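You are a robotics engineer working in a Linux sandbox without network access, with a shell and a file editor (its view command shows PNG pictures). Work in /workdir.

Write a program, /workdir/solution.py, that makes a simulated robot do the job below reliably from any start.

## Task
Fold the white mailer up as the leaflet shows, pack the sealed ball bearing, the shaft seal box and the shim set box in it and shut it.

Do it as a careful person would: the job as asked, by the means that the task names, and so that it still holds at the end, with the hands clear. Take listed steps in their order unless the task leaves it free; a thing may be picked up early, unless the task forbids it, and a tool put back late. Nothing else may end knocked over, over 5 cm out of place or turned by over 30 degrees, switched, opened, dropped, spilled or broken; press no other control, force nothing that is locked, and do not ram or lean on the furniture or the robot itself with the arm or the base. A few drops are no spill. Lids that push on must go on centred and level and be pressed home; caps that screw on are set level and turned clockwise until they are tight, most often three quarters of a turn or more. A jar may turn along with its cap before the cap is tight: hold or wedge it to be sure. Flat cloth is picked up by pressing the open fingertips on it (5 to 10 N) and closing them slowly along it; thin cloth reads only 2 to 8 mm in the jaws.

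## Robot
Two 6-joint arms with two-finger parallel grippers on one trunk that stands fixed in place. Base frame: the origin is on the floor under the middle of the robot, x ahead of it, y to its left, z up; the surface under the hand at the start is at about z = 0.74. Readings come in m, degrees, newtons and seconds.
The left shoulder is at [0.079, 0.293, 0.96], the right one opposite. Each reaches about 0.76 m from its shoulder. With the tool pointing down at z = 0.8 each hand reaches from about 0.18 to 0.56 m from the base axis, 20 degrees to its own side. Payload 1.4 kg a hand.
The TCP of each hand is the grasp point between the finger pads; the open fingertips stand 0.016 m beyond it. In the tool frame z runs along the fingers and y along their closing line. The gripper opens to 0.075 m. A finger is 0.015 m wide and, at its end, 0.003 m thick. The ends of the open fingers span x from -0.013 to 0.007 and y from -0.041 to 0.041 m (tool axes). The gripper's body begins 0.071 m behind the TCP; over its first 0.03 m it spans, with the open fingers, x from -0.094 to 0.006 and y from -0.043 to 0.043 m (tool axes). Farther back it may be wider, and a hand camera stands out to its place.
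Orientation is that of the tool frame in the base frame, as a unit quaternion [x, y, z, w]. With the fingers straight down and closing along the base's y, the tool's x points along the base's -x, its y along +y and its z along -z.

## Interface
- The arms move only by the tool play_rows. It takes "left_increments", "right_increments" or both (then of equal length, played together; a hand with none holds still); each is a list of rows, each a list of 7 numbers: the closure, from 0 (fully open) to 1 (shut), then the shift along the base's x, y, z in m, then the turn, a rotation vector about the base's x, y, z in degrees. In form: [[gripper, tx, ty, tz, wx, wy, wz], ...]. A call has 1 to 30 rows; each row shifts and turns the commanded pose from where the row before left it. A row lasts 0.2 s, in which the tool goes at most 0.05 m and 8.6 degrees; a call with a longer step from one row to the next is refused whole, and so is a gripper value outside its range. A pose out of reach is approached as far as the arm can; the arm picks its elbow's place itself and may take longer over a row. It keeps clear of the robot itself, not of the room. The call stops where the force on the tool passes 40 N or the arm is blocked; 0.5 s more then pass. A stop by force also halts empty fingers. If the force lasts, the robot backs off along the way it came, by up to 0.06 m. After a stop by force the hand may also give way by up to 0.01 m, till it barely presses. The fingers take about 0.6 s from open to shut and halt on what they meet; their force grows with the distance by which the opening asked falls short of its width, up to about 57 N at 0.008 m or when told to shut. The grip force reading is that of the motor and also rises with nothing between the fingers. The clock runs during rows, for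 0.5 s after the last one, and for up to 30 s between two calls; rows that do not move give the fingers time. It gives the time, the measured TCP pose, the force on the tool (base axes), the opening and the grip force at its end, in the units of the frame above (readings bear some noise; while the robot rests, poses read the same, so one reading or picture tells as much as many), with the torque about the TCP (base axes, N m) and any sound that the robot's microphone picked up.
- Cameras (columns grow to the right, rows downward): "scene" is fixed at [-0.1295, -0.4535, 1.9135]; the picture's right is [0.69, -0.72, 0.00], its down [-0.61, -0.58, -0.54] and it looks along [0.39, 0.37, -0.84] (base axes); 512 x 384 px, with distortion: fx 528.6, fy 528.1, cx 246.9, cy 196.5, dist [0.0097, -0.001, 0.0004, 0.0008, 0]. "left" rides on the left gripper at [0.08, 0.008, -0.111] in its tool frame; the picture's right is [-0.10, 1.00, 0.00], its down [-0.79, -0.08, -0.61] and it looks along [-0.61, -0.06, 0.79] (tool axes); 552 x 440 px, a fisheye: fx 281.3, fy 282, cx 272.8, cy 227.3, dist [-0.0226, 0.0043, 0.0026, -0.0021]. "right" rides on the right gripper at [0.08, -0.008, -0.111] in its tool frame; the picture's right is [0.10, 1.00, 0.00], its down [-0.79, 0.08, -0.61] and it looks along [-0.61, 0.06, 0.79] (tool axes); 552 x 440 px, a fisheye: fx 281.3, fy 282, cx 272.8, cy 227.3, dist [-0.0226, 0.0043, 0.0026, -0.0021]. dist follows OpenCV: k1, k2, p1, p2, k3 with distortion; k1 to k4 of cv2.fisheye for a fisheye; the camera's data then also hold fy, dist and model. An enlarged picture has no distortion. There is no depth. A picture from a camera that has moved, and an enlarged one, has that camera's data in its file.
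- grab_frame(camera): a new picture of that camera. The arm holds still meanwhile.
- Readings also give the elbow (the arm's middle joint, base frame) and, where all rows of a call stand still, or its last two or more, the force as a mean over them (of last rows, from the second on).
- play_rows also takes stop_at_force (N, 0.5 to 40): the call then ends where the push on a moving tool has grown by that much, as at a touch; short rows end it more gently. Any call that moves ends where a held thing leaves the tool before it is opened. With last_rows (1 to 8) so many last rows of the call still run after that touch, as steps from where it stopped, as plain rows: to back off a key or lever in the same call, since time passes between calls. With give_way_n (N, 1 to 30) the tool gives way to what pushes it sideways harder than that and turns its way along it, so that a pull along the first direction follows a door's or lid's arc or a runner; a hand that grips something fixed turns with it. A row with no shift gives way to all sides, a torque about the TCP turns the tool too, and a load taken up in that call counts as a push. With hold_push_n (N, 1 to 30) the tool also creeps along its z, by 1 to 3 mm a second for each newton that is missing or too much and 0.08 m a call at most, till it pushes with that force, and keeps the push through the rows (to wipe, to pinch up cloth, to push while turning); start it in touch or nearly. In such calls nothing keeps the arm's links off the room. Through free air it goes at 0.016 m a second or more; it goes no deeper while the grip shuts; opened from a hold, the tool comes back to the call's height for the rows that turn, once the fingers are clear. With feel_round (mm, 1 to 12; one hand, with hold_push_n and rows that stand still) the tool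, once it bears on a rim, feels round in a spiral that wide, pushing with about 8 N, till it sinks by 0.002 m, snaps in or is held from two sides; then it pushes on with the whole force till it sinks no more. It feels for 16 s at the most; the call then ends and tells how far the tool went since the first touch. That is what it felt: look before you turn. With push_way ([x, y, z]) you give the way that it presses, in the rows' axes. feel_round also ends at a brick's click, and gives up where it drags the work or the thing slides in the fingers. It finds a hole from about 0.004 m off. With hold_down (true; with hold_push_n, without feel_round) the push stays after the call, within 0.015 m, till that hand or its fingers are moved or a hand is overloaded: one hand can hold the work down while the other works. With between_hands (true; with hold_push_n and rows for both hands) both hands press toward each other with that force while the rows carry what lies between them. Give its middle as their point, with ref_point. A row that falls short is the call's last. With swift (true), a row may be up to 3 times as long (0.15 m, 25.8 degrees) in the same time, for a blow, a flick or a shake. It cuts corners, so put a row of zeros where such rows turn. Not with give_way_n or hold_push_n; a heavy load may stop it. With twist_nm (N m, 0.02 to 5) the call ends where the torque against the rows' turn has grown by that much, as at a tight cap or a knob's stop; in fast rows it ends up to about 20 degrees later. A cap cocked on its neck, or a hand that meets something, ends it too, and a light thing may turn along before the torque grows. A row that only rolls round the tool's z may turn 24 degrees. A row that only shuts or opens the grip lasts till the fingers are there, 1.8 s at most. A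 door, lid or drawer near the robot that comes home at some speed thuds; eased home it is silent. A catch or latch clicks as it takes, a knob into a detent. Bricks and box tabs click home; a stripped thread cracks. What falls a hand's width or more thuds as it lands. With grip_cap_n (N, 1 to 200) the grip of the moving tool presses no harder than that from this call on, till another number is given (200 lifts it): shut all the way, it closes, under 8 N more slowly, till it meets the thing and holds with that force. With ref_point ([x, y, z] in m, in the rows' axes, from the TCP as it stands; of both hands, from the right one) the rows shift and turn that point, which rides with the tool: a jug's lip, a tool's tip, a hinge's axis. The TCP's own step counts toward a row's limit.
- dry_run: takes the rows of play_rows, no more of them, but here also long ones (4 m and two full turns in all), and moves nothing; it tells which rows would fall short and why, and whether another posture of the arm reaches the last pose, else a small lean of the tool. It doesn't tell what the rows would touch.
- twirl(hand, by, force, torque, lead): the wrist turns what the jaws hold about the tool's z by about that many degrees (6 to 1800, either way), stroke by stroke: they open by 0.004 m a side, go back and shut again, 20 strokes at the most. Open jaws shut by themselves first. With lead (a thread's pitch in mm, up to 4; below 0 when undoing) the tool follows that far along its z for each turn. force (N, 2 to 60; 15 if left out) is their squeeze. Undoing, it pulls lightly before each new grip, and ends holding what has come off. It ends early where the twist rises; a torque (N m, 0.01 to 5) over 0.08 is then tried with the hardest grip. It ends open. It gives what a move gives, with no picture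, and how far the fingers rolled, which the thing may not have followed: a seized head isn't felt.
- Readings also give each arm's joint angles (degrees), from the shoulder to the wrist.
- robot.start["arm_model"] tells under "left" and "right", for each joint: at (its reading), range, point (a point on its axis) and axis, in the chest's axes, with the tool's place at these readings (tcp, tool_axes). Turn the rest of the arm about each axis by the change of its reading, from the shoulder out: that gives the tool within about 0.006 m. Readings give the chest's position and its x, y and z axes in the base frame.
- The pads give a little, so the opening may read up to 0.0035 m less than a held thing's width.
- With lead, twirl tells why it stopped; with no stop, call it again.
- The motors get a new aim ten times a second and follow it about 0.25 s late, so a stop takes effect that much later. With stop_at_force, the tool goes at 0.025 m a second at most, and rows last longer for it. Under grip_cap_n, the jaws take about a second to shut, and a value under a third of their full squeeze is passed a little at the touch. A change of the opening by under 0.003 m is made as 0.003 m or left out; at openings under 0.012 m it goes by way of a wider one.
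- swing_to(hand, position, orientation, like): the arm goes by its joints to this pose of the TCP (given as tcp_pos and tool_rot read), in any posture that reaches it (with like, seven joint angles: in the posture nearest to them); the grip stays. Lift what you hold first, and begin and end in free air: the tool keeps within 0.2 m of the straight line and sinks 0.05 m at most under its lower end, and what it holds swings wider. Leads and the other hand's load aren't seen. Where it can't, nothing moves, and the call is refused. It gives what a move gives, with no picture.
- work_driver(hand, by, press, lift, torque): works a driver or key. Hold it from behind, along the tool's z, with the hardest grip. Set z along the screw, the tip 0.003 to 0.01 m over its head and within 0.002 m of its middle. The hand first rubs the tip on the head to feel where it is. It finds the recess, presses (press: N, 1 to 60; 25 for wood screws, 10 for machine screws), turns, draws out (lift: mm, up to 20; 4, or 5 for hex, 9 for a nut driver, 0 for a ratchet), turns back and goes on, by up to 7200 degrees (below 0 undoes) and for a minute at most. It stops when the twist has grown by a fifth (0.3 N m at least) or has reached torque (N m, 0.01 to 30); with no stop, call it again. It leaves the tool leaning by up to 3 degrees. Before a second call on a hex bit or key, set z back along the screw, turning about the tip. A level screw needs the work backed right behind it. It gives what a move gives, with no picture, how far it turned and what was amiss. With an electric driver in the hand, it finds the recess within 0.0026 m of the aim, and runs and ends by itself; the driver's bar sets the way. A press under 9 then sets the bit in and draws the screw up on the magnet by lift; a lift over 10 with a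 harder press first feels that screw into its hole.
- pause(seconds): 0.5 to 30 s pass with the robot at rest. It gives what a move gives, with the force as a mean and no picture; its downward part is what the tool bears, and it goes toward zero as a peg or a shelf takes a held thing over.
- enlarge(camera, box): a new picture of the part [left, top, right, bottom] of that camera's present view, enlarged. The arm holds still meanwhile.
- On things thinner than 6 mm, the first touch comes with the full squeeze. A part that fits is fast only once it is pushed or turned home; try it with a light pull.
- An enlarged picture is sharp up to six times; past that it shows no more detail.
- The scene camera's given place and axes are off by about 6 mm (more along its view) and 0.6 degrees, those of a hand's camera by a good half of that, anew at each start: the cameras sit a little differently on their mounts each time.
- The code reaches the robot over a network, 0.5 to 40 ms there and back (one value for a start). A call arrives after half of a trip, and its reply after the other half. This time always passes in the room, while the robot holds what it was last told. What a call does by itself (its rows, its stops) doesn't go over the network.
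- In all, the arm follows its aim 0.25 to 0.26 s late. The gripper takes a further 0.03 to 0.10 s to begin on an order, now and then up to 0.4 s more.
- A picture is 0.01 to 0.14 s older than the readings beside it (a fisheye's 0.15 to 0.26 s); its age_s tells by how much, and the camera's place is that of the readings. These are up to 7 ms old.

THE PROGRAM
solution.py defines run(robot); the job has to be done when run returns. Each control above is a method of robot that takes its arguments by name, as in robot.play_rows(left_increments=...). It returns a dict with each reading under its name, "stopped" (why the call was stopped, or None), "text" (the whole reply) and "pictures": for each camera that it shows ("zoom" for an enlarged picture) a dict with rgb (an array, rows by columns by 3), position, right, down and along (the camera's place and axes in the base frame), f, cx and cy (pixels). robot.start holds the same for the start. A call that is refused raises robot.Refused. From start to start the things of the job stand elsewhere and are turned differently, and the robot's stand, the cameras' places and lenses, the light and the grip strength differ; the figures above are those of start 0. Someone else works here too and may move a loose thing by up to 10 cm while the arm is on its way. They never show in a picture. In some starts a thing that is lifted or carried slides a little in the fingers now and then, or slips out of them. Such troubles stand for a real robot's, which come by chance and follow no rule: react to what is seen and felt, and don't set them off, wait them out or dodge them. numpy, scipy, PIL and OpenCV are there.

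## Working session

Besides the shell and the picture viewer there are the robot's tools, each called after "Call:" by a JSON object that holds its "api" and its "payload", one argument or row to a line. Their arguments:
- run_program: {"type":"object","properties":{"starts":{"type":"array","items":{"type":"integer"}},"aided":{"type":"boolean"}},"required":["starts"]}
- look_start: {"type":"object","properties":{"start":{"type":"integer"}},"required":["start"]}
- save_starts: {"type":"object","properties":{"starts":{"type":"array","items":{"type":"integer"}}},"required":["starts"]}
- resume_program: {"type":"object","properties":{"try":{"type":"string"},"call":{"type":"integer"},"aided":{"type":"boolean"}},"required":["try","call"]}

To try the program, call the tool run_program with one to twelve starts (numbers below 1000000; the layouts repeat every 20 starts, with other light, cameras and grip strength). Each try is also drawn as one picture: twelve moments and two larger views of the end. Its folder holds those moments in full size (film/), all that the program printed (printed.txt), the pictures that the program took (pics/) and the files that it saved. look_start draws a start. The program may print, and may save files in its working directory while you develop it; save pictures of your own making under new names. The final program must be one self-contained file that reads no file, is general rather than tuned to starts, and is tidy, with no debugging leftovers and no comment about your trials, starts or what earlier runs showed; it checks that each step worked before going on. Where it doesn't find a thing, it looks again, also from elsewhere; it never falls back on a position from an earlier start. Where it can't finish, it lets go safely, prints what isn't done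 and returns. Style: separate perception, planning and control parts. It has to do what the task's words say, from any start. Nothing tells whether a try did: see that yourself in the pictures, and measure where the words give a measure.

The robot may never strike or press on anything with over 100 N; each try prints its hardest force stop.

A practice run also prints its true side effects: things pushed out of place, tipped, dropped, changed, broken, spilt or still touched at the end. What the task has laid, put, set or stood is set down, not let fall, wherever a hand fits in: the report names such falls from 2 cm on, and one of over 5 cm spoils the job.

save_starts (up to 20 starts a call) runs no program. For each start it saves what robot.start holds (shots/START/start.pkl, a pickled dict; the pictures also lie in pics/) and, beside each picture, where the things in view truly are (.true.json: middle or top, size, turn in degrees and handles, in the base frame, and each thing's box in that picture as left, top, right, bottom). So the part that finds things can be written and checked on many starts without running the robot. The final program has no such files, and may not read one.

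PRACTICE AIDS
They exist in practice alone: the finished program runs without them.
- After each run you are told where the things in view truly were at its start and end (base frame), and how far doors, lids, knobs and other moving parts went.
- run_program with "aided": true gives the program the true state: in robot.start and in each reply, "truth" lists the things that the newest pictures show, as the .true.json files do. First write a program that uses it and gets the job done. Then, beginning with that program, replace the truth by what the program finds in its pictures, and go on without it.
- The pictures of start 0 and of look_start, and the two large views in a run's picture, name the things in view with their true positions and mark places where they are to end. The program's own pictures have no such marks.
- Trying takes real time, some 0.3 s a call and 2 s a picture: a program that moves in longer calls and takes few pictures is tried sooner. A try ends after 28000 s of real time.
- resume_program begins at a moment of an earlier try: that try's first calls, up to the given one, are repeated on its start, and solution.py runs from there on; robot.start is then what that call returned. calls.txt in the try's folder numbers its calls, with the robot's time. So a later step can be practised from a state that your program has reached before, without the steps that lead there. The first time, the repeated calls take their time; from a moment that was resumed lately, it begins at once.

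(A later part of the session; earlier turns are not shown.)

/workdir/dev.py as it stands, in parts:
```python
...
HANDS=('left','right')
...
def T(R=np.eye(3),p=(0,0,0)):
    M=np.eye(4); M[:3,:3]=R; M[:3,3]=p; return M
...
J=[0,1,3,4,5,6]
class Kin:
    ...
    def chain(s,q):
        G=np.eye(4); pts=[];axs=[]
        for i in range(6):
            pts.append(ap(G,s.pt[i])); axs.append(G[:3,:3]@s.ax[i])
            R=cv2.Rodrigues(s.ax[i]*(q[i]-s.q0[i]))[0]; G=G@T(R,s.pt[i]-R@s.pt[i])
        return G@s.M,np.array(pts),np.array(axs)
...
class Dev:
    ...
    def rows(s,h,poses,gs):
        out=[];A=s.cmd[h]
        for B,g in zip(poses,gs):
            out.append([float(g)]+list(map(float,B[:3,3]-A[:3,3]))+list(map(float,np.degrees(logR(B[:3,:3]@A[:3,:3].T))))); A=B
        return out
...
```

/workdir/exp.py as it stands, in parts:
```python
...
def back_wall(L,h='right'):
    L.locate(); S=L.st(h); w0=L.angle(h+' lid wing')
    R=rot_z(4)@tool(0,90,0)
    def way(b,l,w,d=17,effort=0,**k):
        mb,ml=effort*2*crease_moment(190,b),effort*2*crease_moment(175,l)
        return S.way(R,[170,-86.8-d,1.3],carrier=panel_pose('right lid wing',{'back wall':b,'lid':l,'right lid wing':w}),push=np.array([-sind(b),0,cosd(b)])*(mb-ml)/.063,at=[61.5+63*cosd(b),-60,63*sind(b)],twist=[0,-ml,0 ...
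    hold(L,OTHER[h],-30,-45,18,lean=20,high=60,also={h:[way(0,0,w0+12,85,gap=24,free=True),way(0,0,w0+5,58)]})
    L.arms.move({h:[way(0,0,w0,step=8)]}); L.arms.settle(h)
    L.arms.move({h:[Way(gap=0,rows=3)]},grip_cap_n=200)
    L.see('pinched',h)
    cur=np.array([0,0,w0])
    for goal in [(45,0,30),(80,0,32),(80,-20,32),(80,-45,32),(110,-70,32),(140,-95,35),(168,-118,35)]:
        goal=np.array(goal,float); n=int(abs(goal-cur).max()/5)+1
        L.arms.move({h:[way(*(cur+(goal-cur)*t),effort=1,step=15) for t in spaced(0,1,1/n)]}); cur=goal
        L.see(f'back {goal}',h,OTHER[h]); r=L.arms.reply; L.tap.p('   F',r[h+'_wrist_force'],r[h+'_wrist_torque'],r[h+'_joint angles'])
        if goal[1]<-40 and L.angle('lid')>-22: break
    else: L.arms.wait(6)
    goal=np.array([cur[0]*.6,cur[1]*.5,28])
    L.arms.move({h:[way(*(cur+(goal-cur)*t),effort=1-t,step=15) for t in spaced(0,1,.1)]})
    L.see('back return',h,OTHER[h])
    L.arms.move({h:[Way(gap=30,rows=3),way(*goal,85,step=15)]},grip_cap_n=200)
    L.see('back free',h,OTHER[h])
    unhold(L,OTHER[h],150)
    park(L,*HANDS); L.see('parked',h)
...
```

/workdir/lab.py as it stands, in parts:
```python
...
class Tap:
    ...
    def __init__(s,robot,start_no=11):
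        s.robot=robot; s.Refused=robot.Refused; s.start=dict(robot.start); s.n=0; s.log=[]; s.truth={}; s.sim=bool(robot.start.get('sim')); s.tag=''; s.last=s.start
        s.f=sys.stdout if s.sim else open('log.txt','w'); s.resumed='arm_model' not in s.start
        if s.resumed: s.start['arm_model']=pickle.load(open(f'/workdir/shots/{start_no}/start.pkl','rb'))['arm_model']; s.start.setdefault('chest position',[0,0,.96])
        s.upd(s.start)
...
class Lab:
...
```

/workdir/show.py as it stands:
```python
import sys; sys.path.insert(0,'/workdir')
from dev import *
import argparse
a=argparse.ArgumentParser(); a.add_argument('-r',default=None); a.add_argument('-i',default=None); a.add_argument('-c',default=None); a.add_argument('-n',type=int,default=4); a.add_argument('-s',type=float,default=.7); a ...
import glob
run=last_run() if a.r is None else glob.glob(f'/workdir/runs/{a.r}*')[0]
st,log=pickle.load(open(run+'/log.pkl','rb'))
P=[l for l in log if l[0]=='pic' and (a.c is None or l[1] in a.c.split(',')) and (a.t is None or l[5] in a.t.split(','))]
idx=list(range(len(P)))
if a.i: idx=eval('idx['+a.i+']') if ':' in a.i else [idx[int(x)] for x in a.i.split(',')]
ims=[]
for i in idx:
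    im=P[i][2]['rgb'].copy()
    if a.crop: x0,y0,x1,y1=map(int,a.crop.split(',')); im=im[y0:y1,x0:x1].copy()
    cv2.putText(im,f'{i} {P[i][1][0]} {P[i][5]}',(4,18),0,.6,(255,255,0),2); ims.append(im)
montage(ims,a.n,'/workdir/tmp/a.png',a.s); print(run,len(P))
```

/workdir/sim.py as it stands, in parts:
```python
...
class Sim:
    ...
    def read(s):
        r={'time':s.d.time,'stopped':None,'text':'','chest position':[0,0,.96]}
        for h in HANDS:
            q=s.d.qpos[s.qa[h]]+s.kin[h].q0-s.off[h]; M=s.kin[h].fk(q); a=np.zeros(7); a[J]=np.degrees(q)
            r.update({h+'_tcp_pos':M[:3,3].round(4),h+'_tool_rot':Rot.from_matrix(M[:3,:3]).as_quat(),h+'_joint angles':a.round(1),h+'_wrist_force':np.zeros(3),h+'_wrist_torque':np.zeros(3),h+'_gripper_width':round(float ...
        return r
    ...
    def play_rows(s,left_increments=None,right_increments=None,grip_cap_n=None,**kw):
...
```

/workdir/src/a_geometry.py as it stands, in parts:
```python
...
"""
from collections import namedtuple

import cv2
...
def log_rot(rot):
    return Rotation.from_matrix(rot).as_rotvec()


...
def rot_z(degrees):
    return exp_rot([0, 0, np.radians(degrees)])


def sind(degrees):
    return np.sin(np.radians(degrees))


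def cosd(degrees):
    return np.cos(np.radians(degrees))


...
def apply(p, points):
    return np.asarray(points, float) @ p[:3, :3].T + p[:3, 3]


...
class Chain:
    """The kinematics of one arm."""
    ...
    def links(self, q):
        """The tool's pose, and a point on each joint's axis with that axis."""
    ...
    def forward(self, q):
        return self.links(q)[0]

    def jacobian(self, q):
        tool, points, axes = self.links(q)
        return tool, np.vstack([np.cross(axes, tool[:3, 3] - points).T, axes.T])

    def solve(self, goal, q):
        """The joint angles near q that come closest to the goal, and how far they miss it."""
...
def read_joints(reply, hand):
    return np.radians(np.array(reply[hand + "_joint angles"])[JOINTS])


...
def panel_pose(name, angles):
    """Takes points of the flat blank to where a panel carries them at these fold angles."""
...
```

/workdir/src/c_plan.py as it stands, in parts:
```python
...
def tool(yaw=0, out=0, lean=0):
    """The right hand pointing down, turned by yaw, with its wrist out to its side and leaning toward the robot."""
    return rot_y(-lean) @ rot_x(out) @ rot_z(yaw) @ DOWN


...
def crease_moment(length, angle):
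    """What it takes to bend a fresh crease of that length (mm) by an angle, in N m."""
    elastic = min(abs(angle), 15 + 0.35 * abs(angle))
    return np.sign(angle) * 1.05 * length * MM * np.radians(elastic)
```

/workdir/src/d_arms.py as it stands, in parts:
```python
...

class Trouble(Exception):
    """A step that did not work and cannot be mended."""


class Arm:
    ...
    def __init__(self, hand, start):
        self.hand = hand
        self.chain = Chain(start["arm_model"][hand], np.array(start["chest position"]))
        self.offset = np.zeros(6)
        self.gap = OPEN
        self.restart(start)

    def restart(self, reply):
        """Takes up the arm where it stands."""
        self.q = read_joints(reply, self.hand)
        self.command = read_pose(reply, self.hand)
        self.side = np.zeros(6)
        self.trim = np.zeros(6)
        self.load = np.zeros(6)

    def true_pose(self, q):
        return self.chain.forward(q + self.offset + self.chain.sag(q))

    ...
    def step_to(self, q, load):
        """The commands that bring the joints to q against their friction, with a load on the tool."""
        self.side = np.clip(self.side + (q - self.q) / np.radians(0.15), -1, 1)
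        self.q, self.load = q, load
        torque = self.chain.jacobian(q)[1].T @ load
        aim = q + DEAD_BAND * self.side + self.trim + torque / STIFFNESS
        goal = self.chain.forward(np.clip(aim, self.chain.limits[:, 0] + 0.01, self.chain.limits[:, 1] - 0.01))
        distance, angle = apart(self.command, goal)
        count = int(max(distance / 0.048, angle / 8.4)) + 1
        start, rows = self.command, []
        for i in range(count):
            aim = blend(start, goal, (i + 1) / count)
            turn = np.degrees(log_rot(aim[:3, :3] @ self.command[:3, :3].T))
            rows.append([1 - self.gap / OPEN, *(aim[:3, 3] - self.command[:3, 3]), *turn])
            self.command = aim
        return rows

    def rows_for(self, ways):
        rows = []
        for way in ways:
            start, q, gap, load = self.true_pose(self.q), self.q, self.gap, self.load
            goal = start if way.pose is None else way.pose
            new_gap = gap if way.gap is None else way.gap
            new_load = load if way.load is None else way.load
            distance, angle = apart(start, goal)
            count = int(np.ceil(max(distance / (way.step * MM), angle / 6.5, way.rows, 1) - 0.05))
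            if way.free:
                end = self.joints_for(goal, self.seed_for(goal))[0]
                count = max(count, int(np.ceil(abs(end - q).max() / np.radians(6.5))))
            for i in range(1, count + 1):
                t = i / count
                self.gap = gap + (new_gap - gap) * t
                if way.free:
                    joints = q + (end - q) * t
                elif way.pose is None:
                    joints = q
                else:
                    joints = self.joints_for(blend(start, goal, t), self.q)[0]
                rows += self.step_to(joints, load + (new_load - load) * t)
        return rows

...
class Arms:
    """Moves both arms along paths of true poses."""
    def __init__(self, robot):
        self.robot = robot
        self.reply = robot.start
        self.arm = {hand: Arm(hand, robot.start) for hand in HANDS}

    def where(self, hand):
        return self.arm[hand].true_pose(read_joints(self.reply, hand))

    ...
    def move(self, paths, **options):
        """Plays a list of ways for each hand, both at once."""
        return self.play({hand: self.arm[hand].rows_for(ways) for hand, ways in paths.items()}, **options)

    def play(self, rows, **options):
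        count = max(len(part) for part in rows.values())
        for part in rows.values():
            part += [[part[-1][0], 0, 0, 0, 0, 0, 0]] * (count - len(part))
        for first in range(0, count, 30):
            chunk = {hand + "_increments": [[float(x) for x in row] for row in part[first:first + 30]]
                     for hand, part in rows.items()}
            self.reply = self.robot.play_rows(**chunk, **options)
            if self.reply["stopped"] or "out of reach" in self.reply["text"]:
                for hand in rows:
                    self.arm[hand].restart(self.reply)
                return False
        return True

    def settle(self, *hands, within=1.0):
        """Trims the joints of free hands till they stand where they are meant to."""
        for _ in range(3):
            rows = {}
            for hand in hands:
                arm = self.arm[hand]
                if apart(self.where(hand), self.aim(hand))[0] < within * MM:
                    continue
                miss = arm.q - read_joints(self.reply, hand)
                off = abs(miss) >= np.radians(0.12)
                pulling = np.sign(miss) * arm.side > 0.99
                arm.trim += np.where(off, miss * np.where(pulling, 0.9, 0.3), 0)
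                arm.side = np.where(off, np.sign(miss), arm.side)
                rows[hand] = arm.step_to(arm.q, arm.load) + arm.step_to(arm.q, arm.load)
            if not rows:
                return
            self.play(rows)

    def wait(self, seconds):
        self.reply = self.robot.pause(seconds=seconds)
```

Call:
{"api": "resume_program", "payload": {
  "try": "017_start11",
  "call": 13,
  "aided": true
}}

```text
start 11: the program ran to its end; ended at 79 s after 45 calls; force stops 0; side effects: none; picture: runs/018_start11/film.png
truly, at the start (base frame, m): white mailer middle [0.331, -0.001, 0.741], turned -90.0 degrees; sealed ball bearing middle [0.477, 0.334, 0.75], turned -121.0 degrees; white mailer inside top [0.335, -0.001, 0.743], turned -90.0 degrees; shaft seal box middle [0.584, -0.193, 0.749], turned -78.0 degrees; shim set box middle [0.42, -0.291, 0.748], turned 17.0 degrees; white mailer right outer wall middle [0.331, -0.131, 0.741], turned to 0.0 degrees (shut 90.0, open 0.0); white mailer right wall top middle [0.331, -0.166, 0.741], turned to 0.0 degrees (shut 90.0, open 0.0); white mailer right front ear middle [0.239, -0.123, 0.741], turned to -0.0 degrees (shut 90.0, open 0.0); white mailer right inner wall middle [0.331, -0.2, 0.741], turned to 0.0 degrees (shut 90.0, open 0.0); white mailer right back ear middle [0.423, -0.123, 0.741], turned to 0.0 degrees (shut 90.0, open 0.0); white mailer left front ear middle [0.24, 0.122, 0.741], turned to -0.0 degrees (shut 90.0, open 0.0); white mailer front wall middle [0.238, -0.001, 0.741], turned to 0.0 degrees (shut 90.0, open 0.0); white mailer left outer wall middle [0.331, 0.129, 0.741], turned to 0.0 degrees (shut 90.0, open 0.0); white mailer left wall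 top middle [0.331, 0.164, 0.741], turned to 0.0 degrees (shut 90.0, open 0.0); white mailer back wall middle [0.424, -0.001, 0.741], turned to -0.0 degrees (shut 90.0, open 0.0); white mailer left inner wall middle [0.332, 0.198, 0.741], turned to 0.0 degrees (shut 90.0, open 0.0)
truly, at the end (base frame, m): white mailer middle [0.309, 0.019, 0.741], turned -93.0 degrees; sealed ball bearing middle [0.477, 0.334, 0.75], turned -121.0 degrees; white mailer inside top [0.313, 0.018, 0.743], turned -93.0 degrees; shaft seal box middle [0.584, -0.193, 0.749], turned -78.0 degrees; shim set box middle [0.42, -0.291, 0.748], turned 17.0 degrees; white mailer left inner wall middle [0.32, 0.217, 0.742], turned to 0.0 degrees (shut 90.0, open 0.0); white mailer right inner wall middle [0.298, -0.18, 0.742], turned to 0.0 degrees (shut 90.0, open 0.0); head bolt middle [0.295, 0.47, 0.769], turned 90.0 degrees; white mailer left wall top middle [0.318, 0.183, 0.742], turned to -0.0 degrees (shut 90.0, open 0.0); white mailer right wall top middle [0.3, -0.146, 0.742], turned to 0.0 degrees (shut 90.0, open 0.0); head bolt middle [0.345, 0.47, 0.769], turned 90.0 degrees; white mailer right outer wall middle [0.302, -0.111, 0.742], turned to 0.0 degrees (shut 90.0, open 0.0); white mailer left outer wall middle [0.316, 0.148, 0.742], turned to 0.0 degrees (shut 90.0, open 0.0); white mailer left front ear middle [0.224, 0.146, 0.742], turned to 0.0 degrees (shut 90.0, open 0.0); white mailer right back ear middle [0.378, -0.107, 0.769], turned to -15.9 degrees (shut 90.0, open 0.0); head bolt middle [0.395, 0.47, 0.769], turned 90.0 degrees
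truly, parts that move: white mailer right outer wall turns from 90 (shut) to 0 (open) degrees: 0 at the start, 0 to 0 on the way, 0 at the end; white mailer right wall top turns from 90 (shut) to 0 (open) degrees: 0 at the start, 0 to 0 on the way, 0 at the end; white mailer right front ear turns from 90 (shut) to 0 (open) degrees: -0 at the start, -0 to -0 on the way, -0 at the end; white mailer right inner wall turns from 90 (shut) to 0 (open) degrees: 0 at the start, 0 to 0 on the way, 0 at the end; white mailer right back ear turns from 90 (shut) to 0 (open) degrees: 0 at the start, -35.8 to 0 on the way, -15.9 at the end; white mailer left front ear turns from 90 (shut) to 0 (open) degrees: -0 at the start, -0 to -0 on the way, 0 at the end; white mailer front wall turns from 90 (shut) to 0 (open) degrees: 0 at the start, 0 to 0 on the way, 0 at the end; white mailer left outer wall turns from 90 (shut) to 0 (open) degrees: 0 at the start, 0 to 0 on the way, 0 at the end
```

```bash
cd /workdir && cat runs/018_start11/log.txt | cut -c1-220 && python3 show.py -n 4 -s .8
```

```text
[9] wing up r tip[195.9 -94.9  36.1] err[  1.   18.9 -11.9] w75.0 RLW=78 box 331,-1,2 y0 t0  
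[12] wing free r tip[ 200.9 -150.2   74. ] err[ 5.9 -0.2 -6. ] w75.0 RLW=38 box 331,-1,2 y0 t0  
== wing done: call 13 t=39
  NOTE 18 None ["left hand out of reach, approached as far as the arm can: row 6 (row 6: the arm would meet the robot's body; short by 0.004 m and 1.0 degrees)"]
[22] pinched r tip[ 171.  -100.5   12. ] err[ 1.  -0.2  0.3] w2.2 RLW=37 box 331,-1,1 y0 t0  
[24] back [45.  0. 30.] r tip[ 137.3 -101.7   76.4] err[ 5.2 -0.2 -7.7] w2.2 BW=37 L=5 RLW=31 box 331,-1,1 y0 t0  
   F [3.6, -2.0, -3.6] [-0.3, 0.03, 0.0] [6.4, 38.1, 0.0, 115.4, -15.8, 34.7, 3.9]
[26] back [80.  0. 32.] r tip[  73.6 -101.6  107.1] err[ 2.  -0.5 -2.7] w2.2 BW=77 RLW=31 box 331,-1,1 y0 t0  
   F [3.5, -2.7, 2.1] [-0.23, -0.11, -0.06] [9.1, 30.4, 0.0, 151.4, -75.5, 39.2, -0.5]
[28] back [ 80. -20.  32.] r tip[  93.4 -101.7  104.2] err[ 6.1 -0.4 -3.1] w2.2 BW=72 L=-13 RLW=32 box 331,-1,2 y0 t0  
   F [5.7, -1.3, -5.3] [0.18, -0.59, -0.42] [8.3, 25.4, 0.0, 138.7, -42.3, 38.9, 3.3]
[30] back [ 80. -45.  32.] r tip[ 109.  -101.4   93.5] err[ 4.6 -0.1 -3.4] w2.2 BW=70 L=-35 RLW=33 box 331,-1,1 y0 t0  
   F [5.2, -1.3, -1.3] [-0.08, -0.6, -0.32] [7.2, 32.0, 0.0, 117.3, -5.1, 36.3, 5.6]
[32] back [110. -70.  32.] r tip[  48.2 -102.9   83.1] err[-20.5  -1.7 -13.7] w2.2 BW=127 L=-95 RLW=32 box 330,-2,1 y-1 t0  
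   F [7.5, -3.1, -0.2] [0.14, -0.4, -0.45] [8.2, 25.7, 0.0, 131.4, -10.7, 36.6, 6.9]
[34] back [140. -95.  35.] r tip[  24.3 -105.6   74.7] err[-13.8  -4.8  -6.2] w2.0 BW=141 LBE=-11 L=-99 RBE=-11 RLW=34 box 327,-2,1 y-2 t0  
   F [8.3, -1.2, 6.9] [0.25, -0.21, -0.22] [9.9, 20.8, 0.0, 143.7, -25.2, 41.2, 6.8]
  NOTE 35 None ["right hand out of reach, approached as far as the arm can: row 2 (row 2: the arm would meet the robot's body; short by 0.004 m and 1.0 degrees)"]
[36] back [ 168. -118.   35.] r tip[  19.5 -105.7   69.4] err[0. 0. 0.] w2.2 BW=146 LBE=-24 L=-103 RBE=-24 RLW=33 box 327,-2,1 y-2 t0  
   F [4.6, -7.3, 17.0] [-0.07, 0.0, 0.14] [10.1, 21.5, 0.0, 146.1, -29.8, 41.4, 6.7]
  NOTE 38 None ["right hand out of reach, approached as far as the arm can: row 1 (row 1: the arm would meet the robot's body; short by 0.027 m and 4.0 degrees)"]
[39] back return r tip[  18.5 -105.9   67. ] err[0. 0. 0.] w2.2 BW=149 LBE=-32 L=-106 RBE=-36 RLW=33 box 327,-2,1 y-2 t0  
[41] back free r tip[ -12.7 -172.8   72.6] err[-69.5 -10.9 -50.7] w29.7 BW=78 LBE=-14 L=-106 RBE=-16 RLW=33 box 327,-2,1 y-2 t0  
[44] parked r tip[ -72.5 -246.8  184.6] err[-71.6  -7.8 -45.4] w29.7 BW=78 LBE=-14 L=-106 RBE=-16 RLW=33 box 309,19,1 y-3 t0  
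== back done: call 45 t=79
/workdir/runs/018_start11 13
```

View /workdir/runs/018_start11/film.png

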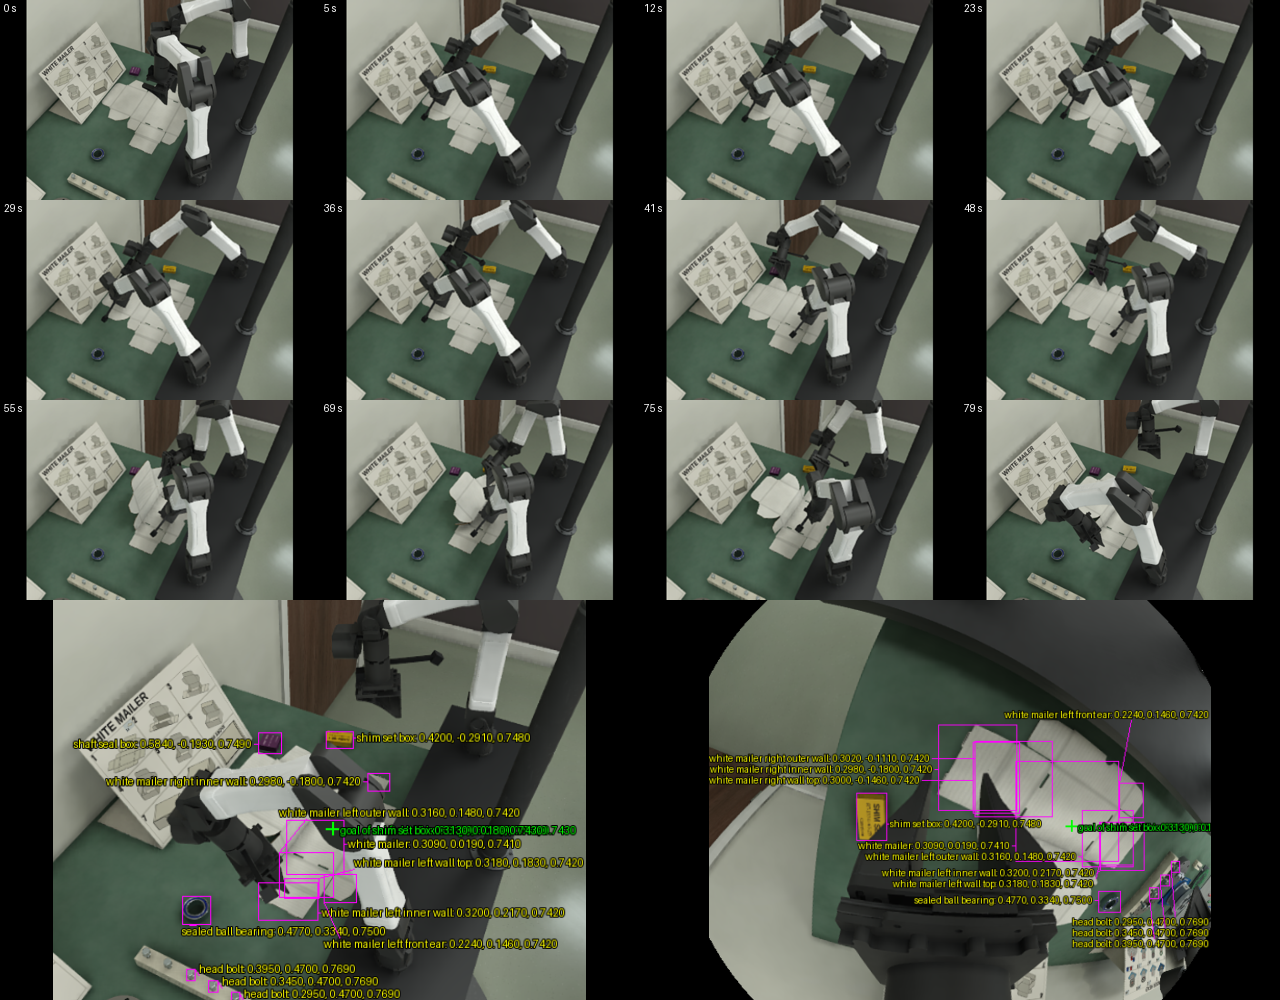

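```bash
cd /workdir
sed -n 14,45p runs/018_start11/calls.txt | tr '\n' ';'; python3 - <<'E'
import sys; sys.path.insert(0,'/workdir')
from lab import *
st,log=pickle.load(open('runs/018_start11/log.pkl','rb'))
print([k for k in st])
C={h:Chain(st['arm_model'][h],np.array([0,0,.96])) for h in HANDS}
for l in log:
    if l[0]=='move' and 'out of reach' in l[1]['text']:
        r=l[1]; print(r['time'],r['text'][:200].replace('\n',' | '))
        for h in HANDS:
            q=read_joints(r,h); T,p,a=C[h].links(q); print(h,np.degrees(q),'pts',(p*1e3).round().tolist(),'tcp',T[:3,3]*1e3,'F',r[h+'_wrist_force'])
E
python3 - <<'E'
import sys; sys.path.insert(0,'/workdir')
from lab import *
# check: can the commanded pose be recovered from joints + force reading?
for run in ('012','014','015'):
    f=glob.glob(f'/workdir/runs/{run}*/log.pkl')
    if not f: continue
    st,log=pickle.load(open(f[0],'rb'))
    if 'arm_model' not in st: continue
    C={h:Chain(st['arm_model'][h],np.array([0,0,.96])) for h in HANDS}
    E=[];E0=[]
    for l in log:
        if l[0]!='move' or not isinstance(l[2],dict): continue
        r=l[1]
        for h in HANDS:
            q=read_joints(r,h); T,J=C[h].jacobian(q); W=np.r_[r[h+'_wrist_force'],r[h+'_wrist_torque']]
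            G=C[h].forward(q-J.T@W/STIFFNESS); cmd=l[2][h]
            E.append(np.r_[(G[:3,3]-cmd[:3,3])*1e3,np.degrees(log_rot(G[:3,:3]@cmd[:3,:3].T))]); E0.append(np.r_[(T[:3,3]-cmd[:3,3])*1e3,np.degrees(log_rot(T[:3,:3]@cmd[:3,:3].T))])
    E=np.array(E);E0=np.array(E0); print(run,len(E),'est mean',E.mean(0),'sd',E.std(0),'| raw mean',E0.mean(0),'sd',E0.std(0))
E
```

```text
14 22.2 s play_rows;15 23.1 s play_rows;16 24.1 s play_rows;17 25.0 s play_rows;18 26.8 s play_rows;19 27.9 s play_rows;20 29.5 s play_rows;21 32.6 s play_rows;22 32.6 s grab_frame;23 35.6 s play_rows;24 37.7 s play_rows;25 37.7 s grab_frame;26 38.7 s pause;27 41.5 s play_rows;28 42.4 s play_rows;29 43.3 s play_rows;30 44.2 s play_rows;31 46.0 s play_rows;32 47.7 s play_rows;33 48.6 s play_rows;34 49.9 s play_rows;35 50.0 s grab_frame;36 52.5 s play_rows;37 52.5 s grab_frame;38 54.7 s play_rows;39 54.7 s grab_frame;40 56.2 s play_rows;41 56.2 s grab_frame;42 58.0 s play_rows;43 58.0 s grab_frame;44 59.9 s play_rows;45 59.9 s grab_frame;['stopped', 'text', 'time', 'left_tcp_pos', 'left_tool_rot', 'left_wrist_force', 'left_mean force', 'left_wrist_torque', 'left_gripper_width', 'left_grasp_force', 'left_joint angles', 'left_elbow', 'right_tcp_pos', 'right_tool_rot', 'right_wrist_force', 'right_mean force', 'right_wrist_torque', 'right_gripper_width', 'right_grasp_force', 'right_joint angles', 'right_elbow', 'chest position', 'chest axes', 'truth', 'pictures', 'arm_model']
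46.0 time: 46.0 | left_tcp_pos: [0.2829, 0.028, 0.7653] | left_tool_rot: [0.712, 0.617, -0.098, 0.32] | left_wrist_force: [0.3, -2.6, 18.3] | left_wrist_torque: [0.0, -0.04, 0.05] | left_gripper_width: 0.0 | left_gras
left [ 51.2  22.1 146.5 -26.8  80.7 -43.8] pts [[60.0, 300.0, 919.0], [72.0, 284.0, 960.0], [135.0, 207.0, 1205.0], [202.0, 123.0, 976.0], [250.0, 64.0, 943.0], [240.0, 68.0, 891.0]] tcp [282.9  27.8 765.6] F [0.3, -2.6, 18.3]
right [ 4.6 68.4 54.3 59.2 42.3  2.5] pts [[60.0, -300.0, 919.0], [80.0, -298.0, 960.0], [325.0, -279.0, 1057.0], [562.0, -260.0, 975.0], [599.0, -257.0, 900.0], [557.0, -234.0, 878.0]] tcp [ 502.5 -139.7  792.4] F [-4.1, 0.6, 0.7]
62.8 time: 62.8 | left_tcp_pos: [0.2812, 0.0286, 0.765] | left_tool_rot: [0.714, 0.616, -0.098, 0.319] | left_wrist_force: [-2.4, -0.9, 19.7] | left_wrist_torque: [0.0, -0.03, 0.05] | left_gripper_width: 0.0 | left_gr
left [ 51.3  22.  146.8 -26.8  80.7 -43.8] pts [[60.0, 300.0, 919.0], [72.0, 284.0, 960.0], [134.0, 207.0, 1205.0], [201.0, 124.0, 976.0], [249.0, 64.0, 942.0], [238.0, 68.0, 890.0]] tcp [281.2  28.9 765. ] F [-2.4, -0.9, 19.7]
right [ 10.1  21.5 146.1 -29.8  41.4   6.7] pts [[60.0, -300.0, 919.0], [80.0, -296.0, 960.0], [175.0, -280.0, 1206.0], [284.0, -260.0, 979.0], [362.0, -246.0, 951.0], [344.0, -222.0, 907.0]] tcp [ 349.3 -118.3  816.5] F [4.6, -7.3, 17.0]
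70.1 time: 70.1 | left_tcp_pos: [0.2811, 0.0285, 0.765] | left_tool_rot: [0.714, 0.616, -0.098, 0.319] | left_wrist_force: [-1.3, 0.5, 20.6] | left_wrist_torque: [-0.02, -0.07, 0.06] | left_gripper_width: 0.0 | left_g
left [ 51.3  22.  146.8 -26.8  80.7 -43.8] pts [[60.0, 300.0, 919.0], [72.0, 284.0, 960.0], [134.0, 207.0, 1205.0], [201.0, 124.0, 976.0], [249.0, 64.0, 942.0], [238.0, 68.0, 890.0]] tcp [281.2  28.9 765. ] F [-1.3, 0.5, 20.6]
right [ 10.1  22.  146.2 -30.1  41.4   6.7] pts [[60.0, -300.0, 919.0], [80.0, -296.0, 960.0], [177.0, -279.0, 1205.0], [284.0, -260.0, 977.0], [362.0, -246.0, 949.0], [344.0, -223.0, 905.0]] tcp [ 348.2 -118.4  814.1] F [5.3, -3.9, 13.1]
012 44 est mean [ 3.  -0.1  1.8  0.3 -1.   0.1] sd [12.8  3.9  7.1  1.7  3.3  0.7] | raw mean [  2.1 -14.2  17.5  -4.1  -0.1  -0.3] sd [ 9.9 11.7 25.1  4.   1.8  0.6]
014 64 est mean [ 5.4  1.1  4.2  0.5 -1.8 -0.1] sd [7.2 3.9 6.4 1.5 1.8 0.5] | raw mean [  4.6 -11.5  22.3  -3.9  -0.7  -0.4] sd [ 7.7 11.4 21.   4.3  1.1  0.5]
015 90 est mean [ 2.   0.8  3.   0.6 -0.9 -0.2] sd [11.3  5.3  7.1  1.9  3.   0.7] | raw mean [ 8.1 -8.4 19.1 -2.9 -1.3 -0.1] sd [13.1 12.2 22.8  4.4  2.2  0.6]
```

```bash
cd /workdir && cat > solution.py <<'E'
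import sys,pickle,itertools
import numpy as np
def run(robot):
    f=open('log.txt','w'); out=[]
    print({k:v for k,v in robot.start.items() if 'joint' in k or 'tcp' in k or k=='time'},file=f)
    def probe(h,d,g=1):
        r=robot.dry_run(**{h+'_increments':[[g,*map(float,d)]]}); t=r['text'].replace('\n',' | '); out.append((h,d,t)); print(h,d,t[:260],file=f,flush=True)
    for h in ('right','left'):
        for i in range(6):
            for s in (1,-1):
                d=[0]*6; d[i]=s*(.12 if i<3 else 40); probe(h,d)
    for d in ([-.08,0,-.08,0,0,0],[.08,0,-.08,0,0,0],[0,-.08,-.08,0,0,0],[-.08,-.08,0,0,0,0],[-.08,-.08,-.08,0,0,0]): probe('right',d)
    pickle.dump((robot.start,out),open('log.pkl','wb'))
E
sed -n 46,50p runs/018_start11/calls.txt
```

```text
46 61.9 s play_rows
47 61.9 s grab_frame
48 62.8 s play_rows
49 62.9 s grab_frame
50 69.4 s pause
```

Call:
{"api": "resume_program", "payload": {
  "try": "018_start11",
  "call": 46,
  "aided": true
}}

```text
start 11: the program ran to its end; ended at 62 s after 29 calls; force stops 0; side effects: kit mailer is still touched; kit mailer right dust is still touched; picture: runs/019_start11/film.png
truly, at the start (base frame, m): white mailer middle [0.331, -0.001, 0.741], turned -90.0 degrees; sealed ball bearing middle [0.477, 0.334, 0.75], turned -121.0 degrees; white mailer inside top [0.335, -0.001, 0.743], turned -90.0 degrees; shaft seal box middle [0.584, -0.193, 0.749], turned -78.0 degrees; shim set box middle [0.42, -0.291, 0.748], turned 17.0 degrees; white mailer right outer wall middle [0.331, -0.131, 0.741], turned to 0.0 degrees (shut 90.0, open 0.0); white mailer right wall top middle [0.331, -0.166, 0.741], turned to 0.0 degrees (shut 90.0, open 0.0); white mailer right front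 ear middle [0.239, -0.123, 0.741], turned to -0.0 degrees (shut 90.0, open 0.0); white mailer right inner wall middle [0.331, -0.2, 0.741], turned to 0.0 degrees (shut 90.0, open 0.0); white mailer right back ear middle [0.423, -0.123, 0.741], turned to 0.0 degrees (shut 90.0, open 0.0); white mailer left front ear middle [0.24, 0.122, 0.741], turned to -0.0 degrees (shut 90.0, open 0.0); white mailer front wall middle [0.238, -0.001, 0.741], turned to 0.0 degrees (shut 90.0, open 0.0); white mailer left outer wall middle [0.331, 0.129, 0.741], turned to 0.0 degrees (shut 90.0, open 0.0); white mailer left wall top middle [0.331, 0.164, 0.741], turned to 0.0 degrees (shut 90.0, open 0.0); white mailer back wall middle [0.424, -0.001, 0.741], turned to -0.0 degrees (shut 90.0, open 0.0); white mailer left inner wall middle [0.332, 0.198, 0.741], turned to 0.0 degrees (shut 90.0, open 0.0)
truly, at the end (base frame, m): white mailer middle [0.327, -0.002, 0.741], turned -92.0 degrees; sealed ball bearing middle [0.477, 0.334, 0.75], turned -121.0 degrees; white mailer inside top [0.331, -0.002, 0.743], turned -92.0 degrees; shaft seal box middle [0.584, -0.193, 0.749], turned -78.0 degrees; shim set box middle [0.42, -0.291, 0.748], turned 17.0 degrees; white mailer right lid wing middle [0.372, -0.111, 0.831], turned to 33.7 degrees (shut 90.0, open 0.0); white mailer right back ear middle [0.364, -0.126, 0.765], turned to -13.4 degrees (shut 90.0, open 0.0); white mailer front wall middle [0.235, 0.002, 0.742], turned to 0.0 degrees (shut 90.0, open 0.0); white mailer back wall middle [0.364, -0.004, 0.761], turned to 141.4 degrees (shut 90.0, open 0.0); white mailer right outer wall middle [0.322, -0.132, 0.741], turned to 0.0 degrees (shut 90.0, open 0.0); white mailer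 left outer wall middle [0.333, 0.128, 0.741], turned to 0.0 degrees (shut 90.0, open 0.0); white mailer right wall top middle [0.32, -0.167, 0.742], turned to -0.0 degrees (shut 90.0, open 0.0); white mailer left front ear middle [0.241, 0.124, 0.742], turned to 0.0 degrees (shut 90.0, open 0.0); white mailer left back ear middle [0.374, 0.118, 0.765], turned to -13.4 degrees (shut 90.0, open 0.0); white mailer lid middle [0.385, -0.005, 0.82], turned to -100.2 degrees (shut 90.0, open 0.0); white mailer right inner wall middle [0.319, -0.201, 0.742], turned to -0.0 degrees (shut 90.0, open 0.0)
truly, parts that move: white mailer right outer wall turns from 90 (shut) to 0 (open) degrees: 0 at the start, 0 to 0 on the way, 0 at the end; white mailer right wall top turns from 90 (shut) to 0 (open) degrees: 0 at the start, 0 to 0 on the way, -0 at the end; white mailer right front ear turns from 90 (shut) to 0 (open) degrees: -0 at the start, -0 to -0 on the way, -0 at the end; white mailer right inner wall turns from 90 (shut) to 0 (open) degrees: 0 at the start, 0 to 0 on the way, -0 at the end; white mailer right back ear turns from 90 (shut) to 0 (open) degrees: 0 at the start, -13.4 to 0 on the way, -13.4 at the end; white mailer left front ear turns from 90 (shut) to 0 (open) degrees: -0 at the start, -0 to -0 on the way, 0 at the end; white mailer front wall turns from 90 (shut) to 0 (open) degrees: 0 at the start, 0 to 0 on the way, 0 at the end; white mailer left outer wall turns from 90 (shut) to 0 (open) degrees: 0 at the start, 0 to 0 on the way, 0 at the end
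```

```bash
cd /workdir && cat runs/019_start11/log.txt | cut -c1-330
```

```text
{'time': 61.9, 'left_tcp_pos': [0.2811, 0.0284, 0.7653], 'left_joint angles': [51.3, 22.0, 0.0, 146.8, -26.8, 80.7, -43.8], 'right_tcp_pos': [0.3539, -0.1181, 0.8218], 'right_joint angles': [9.9, 20.8, 0.0, 143.7, -25.2, 41.2, 6.8], "right joints allow a turn about the tool's z of": [110.0, -130.0]}
right [0.12, 0, 0, 0, 0, 0] every row is in reach
right [-0.12, 0, 0, 0, 0, 0] right hand would fall short: row 1 (row 1: the arm would meet the robot's body; short by 0.107 m and 0.0 degrees; no clear posture reaches the last pose from here)
right [0, 0.12, 0, 0, 0, 0] every row is in reach
right [0, -0.12, 0, 0, 0, 0] every row is in reach
right [0, 0, 0.12, 0, 0, 0] every row is in reach
right [0, 0, -0.12, 0, 0, 0] every row is in reach
right [0, 0, 0, 40, 0, 0] right hand would fall short: row 1 (row 1: joint 4 at its end (1 is at the shoulder); short by 0.001 m and 8.0 degrees; no clear posture reaches the last pose from here; it does with the tool turned by [-14.0, 2.0, -5.0] degrees about the base axes)
right [0, 0, 0, -40, 0, 0] every row is in reach
right [0, 0, 0, 0, 40, 0] every row is in reach
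right [0, 0, 0, 0, -40, 0] every row is in reach
right [0, 0, 0, 0, 0, 40] every row is in reach
right [0, 0, 0, 0, 0, -40] right hand would fall short: row 1 (row 1: the arm would meet the robot's body; short by 0.0 m and 33.0 degrees; no clear posture reaches the last pose from here; it does with the tool turned by [-14.0, 25.0, 8.0] degrees about the base axes)
left [0.12, 0, 0, 0, 0, 0] every row is in reach
left [-0.12, 0, 0, 0, 0, 0] left hand would fall short: row 1 (row 1: the arm would meet the robot's body; short by 0.12 m and 0.0 degrees; no clear posture reaches the last pose from here)
left [0, 0.12, 0, 0, 0, 0] every row is in reach
left [0, -0.12, 0, 0, 0, 0] every row is in reach
left [0, 0, 0.12, 0, 0, 0] every row is in reach
left [0, 0, -0.12, 0, 0, 0] left hand would fall short: row 1 (row 1: the arm would meet the robot's body; short by 0.066 m and 0.0 degrees; no clear posture reaches the last pose from here; it does with the tool turned by [2.0, 14.0, -5.0] degrees about the base axes)
left [0, 0, 0, 40, 0, 0] every row is in reach
left [0, 0, 0, -40, 0, 0] left hand would fall short: row 1 (row 1: the arm would meet the robot's body; short by 0.001 m and 6.0 degrees; no clear posture reaches the last pose from here; it does with the tool turned by [2.0, 8.0, -13.0] degrees about the base axes)
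left [0, 0, 0, 0, 40, 0] every row is in reach
left [0, 0, 0, 0, -40, 0] left hand would fall short: row 1 (row 1: the arm would meet the robot's body; short by 0.001 m and 40.0 degrees; no clear posture reaches the last pose from here)
left [0, 0, 0, 0, 0, 40] left hand would fall short: row 1 (row 1: the arm would meet the robot's body; short by 0.0 m and 14.0 degrees; no clear posture reaches the last pose from here; it does with the tool turned by [-8.0, 12.0, -5.0] degrees about the base axes)
left [0, 0, 0, 0, 0, -40] left hand would fall short: row 1 (row 1: the arm would meet the robot's body; short by 0.001 m and 40.0 degrees; no clear posture reaches the last pose from here; it does with the tool turned by [0.0, 14.0, -4.0] degrees about the base axes)
right [-0.08, 0, -0.08, 0, 0, 0] right hand would fall short: row 1 (row 1: the arm would meet the robot's body; short by 0.095 m and 0.0 degrees; no clear posture reaches the last pose from here; it does with the tool turned by [-5.0, 9.0, 11.0] degrees about the base axes)
right [0.08, 0, -0.08, 0, 0, 0] every row is in reach
right [0, -0.08, -0.08, 0, 0, 0] every row is in reach
right [-0.08, -0.08, 0, 0, 0, 0] right hand would fall short: row 1 (row 1: the arm would meet the robot's body; short by 0.095 m and 0.0 degrees; no clear posture reaches the last pose from here; it does with the tool turned by [-27.0, 10.0, 8.0] degrees about the base axes)
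right [-0.08, -0.08, -0.08, 0, 0, 0] right hand would fall short: row 1 (row 1: the arm would meet the robot's body; short by 0.117 m and 0.0 degrees; another posture of the arm reaches the last pose)
```

```bash
cd /workdir && cat > tmp/t1.py <<'E'
import sys; sys.path.insert(0,'/workdir')
from exp import *
import sim
s=sim.Sim(pose=(.331,0,0)); L=Lab(s); h='right'
S=L.st(h); R=rot_z(4)@tool(0,90,0); A=L.arms.arm[h]
def way(b,l,w,d=17,effort=0,**k):
    mb,ml=effort*2*crease_moment(190,b),effort*2*crease_moment(175,l)
    return S.way(R,[170,-86.8-d,1.3],carrier=panel_pose('right lid wing',{'back wall':b,'lid':l,'right lid wing':w}),push=np.array([-sind(b),0,cosd(b)])*(mb-ml)/.063,at=[61.5+63*cosd(b),-60,63*sind(b)],twist=[0,-ml,0],**k)
A.rows_for([way(0,0,30,free=True),way(80,-45,32,effort=1),way(110,-70,32,effort=1),way(140,-95,35,effort=1)])
print('load',A.load.round(2)); C=A.command; print('virtual tcp',C[:3,3]*1e3,'aim',L.arms.aim(h)[:3,3]*1e3); print(C[:3,:3].round(2).tolist())
q,_=A.chain.solve(C,A.q); print(np.degrees(q),np.degrees(A.q)); print((A.chain.links(q)[1]*1e3).round()); print('cam',apply(C,[.08,0,-.111])*1e3)
E
python3 tmp/t1.py
```

```text
load [-7.7  0.  -9.2 -0.5  0.5  0.4]
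virtual tcp [ 279.3 -121.1  787.4] aim [ 364.2 -113.7  828.9]
[[-0.92, -0.36, 0.14], [-0.11, 0.6, 0.79], [-0.37, 0.71, -0.6]]
[ 12.6  22.1 150.9 -20.3  42.3   7.6] [ 10.8  20.1 145.8 -35.1  42.3   6.9]
[[  60. -300.  919.]
 [  79. -296.  960.]
 [ 176. -274. 1205.]
 [ 264. -255.  969.]
 [ 331. -240.  921.]
 [ 302. -219.  882.]]
cam [ 189.9 -217.8  824.5]
```

```bash
cd /workdir
python3 - <<'E'
s=open('/workdir/src/d_arms.py').read()
s=s.replace('''        self.trim = np.zeros(6)
        self.load = np.zeros(6)

    def true_pose''','''        self.trim = np.zeros(6)
        self.load = NO_LOAD
        self.trail = []

    def true_pose''')
s=s.replace('''        self.gap = OPEN
        self.restart(start)
''','''        self.gap = OPEN
        self.lost = False
        self.restart(start)
''')
s=s.replace('''            self.command = aim
        return rows
''','''            self.command = aim
            self.trail.append((aim, q, load, self.gap))
        return rows
''')
s=s.replace('''            start, q, gap, load = self.true_pose(self.q), self.q, self.gap, self.load
''','''            start, q, gap, load, trim = self.true_pose(self.q), self.q, self.gap, self.load, self.trim
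''')
s=s.replace('''                self.gap = gap + (new_gap - gap) * t
''','''                self.gap = gap + (new_gap - gap) * t
                if way.load is NO_LOAD:
                    self.trim = trim * (1 - t)
''')
a=s.index('    def play(self'); b=s.index('    def settle')
s=s[:a]+'''    def play(self, rows, **options):
        count = max(len(part) for part in rows.values())
        trails = {hand: self.arm[hand].trail[-len(part):] for hand, part in rows.items()}
        for hand, part in rows.items():
            self.arm[hand].trail = []
            part += [[part[-1][0], 0, 0, 0, 0, 0, 0]] * (count - len(part))
        for first in range(0, count, 30):
            chunk = {hand + "_increments": [[float(x) for x in row] for row in part[first:first + 30]]
                     for hand, part in rows.items()}
            self.reply = self.robot.play_rows(**chunk, **options)
            self.heard += str(self.reply.get("sound") or "")
            short = re.search(r"out of reach.*?row (\\d+)", self.reply["text"])
            if not short and not self.reply["stopped"]:
                continue
            for hand, trail in trails.items():
                arm = self.arm[hand]
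                arm.lost = True
                if short:
                    arm.command, arm.q, arm.load, arm.gap = trail[min(first + int(short[1]), len(trail)) - 1]
                else:
                    arm.restart(self.reply)
            return False
        return True

    def follow(self, paths, chunk=4, gain=0.6, **options):
        """Plays paths under load in short calls, adding to the effort where the joints lag."""
        count = max(len(ways) for ways in paths.values())
        for first in range(0, count, chunk):
            part = {hand: ways[first:first + chunk] for hand, ways in paths.items() if ways[first:]}
            if not self.move(part, **options):
                return False
            for hand in part:
                arm = self.arm[hand]
                lag = arm.q - read_joints(self.reply, hand)
                arm.trim = np.clip(arm.trim + gain * lag, -MOST_TRIM, MOST_TRIM)
        return True

    def resume(self, hand):
        """Makes the command of a free hand known again after a call was cut short."""
        arm = self.arm[hand]
        if not arm.lost:
            return
        standing = self.reply
        self.reply = self.robot.swing_to(hand=hand, position=standing[hand + "_tcp_pos"],
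                                         orientation=standing[hand + "_tool_rot"], like=standing[hand + "_joint angles"])
        arm.restart(standing)
        arm.lost = False

'''+s[b:]
s=s.replace("arm.trim += np.where(off, miss * np.where(pulling, 0.9, 0.3), 0)","arm.trim = arm.trim + np.where(off, miss * np.where(pulling, 0.9, 0.3), 0)")
s=s.replace('''        self.reply = robot.start
''','''        self.reply = robot.start
        self.heard = ""
''')
s=s.replace('''class Trouble(''','''MOST_TRIM = np.radians([3, 4, 4, 10, 10, 6])


class Trouble(''')
open('/workdir/src/d_arms.py','w').write(s)
s=open('/workdir/src/a_geometry.py').read()
s=s.replace('from collections import namedtuple\n','import re\nfrom collections import namedtuple\n')
open('/workdir/src/a_geometry.py','w').write(s)
E
grep -rn "sound" runs/*/log.txt runs/*/printed.txt 2>/dev/null | head -5; cat model.py | head -30
```

```text
from dev import *
from scipy.ndimage import map_coordinates
TH=0.0026
def mir(P): return [(u,-v) for u,v in P][::-1]
def sym(P): return P+mir(P)
def flipu(P): return [(-u,v) for u,v in P][::-1]
EAR=[(64.6,94.8),(122,94.8),(120.1,127.5),(106,152.3),(69,152.3),(64.6,148.2)]
WING=[(127.2,86.8),(237.4,86.8),(218.3,140.7),(176.6,140.7),(161.8,132),(150.8,124.2),(139.6,114.2),(132.6,105.2),(128.4,96.2)]
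# name: parent, hinge point, hinge axis, outline
PANELS={'base':(None,None,None,[(-61.5,-98.3),(61.5,-98.3),(61.5,98.3),(-61.5,98.3)]),
 'F':('base',(-61.5,0),(0,1),sym([(-113.3,0.01),(-115,6.4),(-119,10.2),(-124.2,11.5),(-124.2,95),(-61.5,95)])[::-1]),
 'B':('base',(61.5,0),(0,-1),[(61.5,-95),(124.8,-95),(124.8,95),(61.5,95)]),
 'L':('B',(124.8,0),(0,-1),[(124.8,-87.3),(244,-87.3),(244,87.3),(124.8,87.3)]),
 'T':('L',(244,0),(0,-1),sym([(300.6,60.6),(298.8,69.2),(293.8,76.6),(286.6,81.2),(278.4,82.7),(244,82.7)]))}
for s,sg in (('l',1),('r',-1)):
    f=(lambda P:P) if sg>0 else mir
    PANELS[s+'FE']=('F',(0,sg*94.8),(sg,0),f(flipu(EAR)))
    PANELS[s+'BE']=('B',(0,sg*94.8),(sg,0),f(EAR))
    PANELS[s+'O']=('base',(0,sg*98.3),(sg,0),f([(-61.5,98.3),(61.5,98.3),(62.8,104.5),(62.8,161.4),(-62.8,161.4),(-62.8,104.5)]))
    PANELS[s+'T']=(s+'O',(0,sg*161.4),(sg,0),f([(-58.6,161.4),(58.6,161.4),(58.5,168),(-58.5,168)]))
    PANELS[s+'I']=(s+'T',(0,sg*168),(sg,0),f([(-58.5,168),(58.5,168),(55.8,228.9),(-55.8,228.9)]))
    PANELS[s+'W']=('L',(0,sg*86.8),(sg,0),f(WING))
NAMES={'F':'front wall','B':'back wall','L':'lid','T':'tuck'}
for s,w in (('l','left'),('r','right')):
    NAMES.update({s+'FE':w+' front ear',s+'BE':w+' back ear',s+'O':w+' outer wall',s+'T':w+' wall top',s+'I':w+' inner wall',s+'W':w+' lid wing'})
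def panel_frames(ang):
    Fr={'base':np.eye(4)}
    for n,(par,pt,ax,_) in PANELS.items():
        if par is None: continue
        R=rvd(np.array([*ax,0.])*ang.get(n,0)); p=np.array([pt[0]/1e3,pt[1]/1e3,TH/2]); Fr[n]=Fr[par]@T(R,p-R@p)
```

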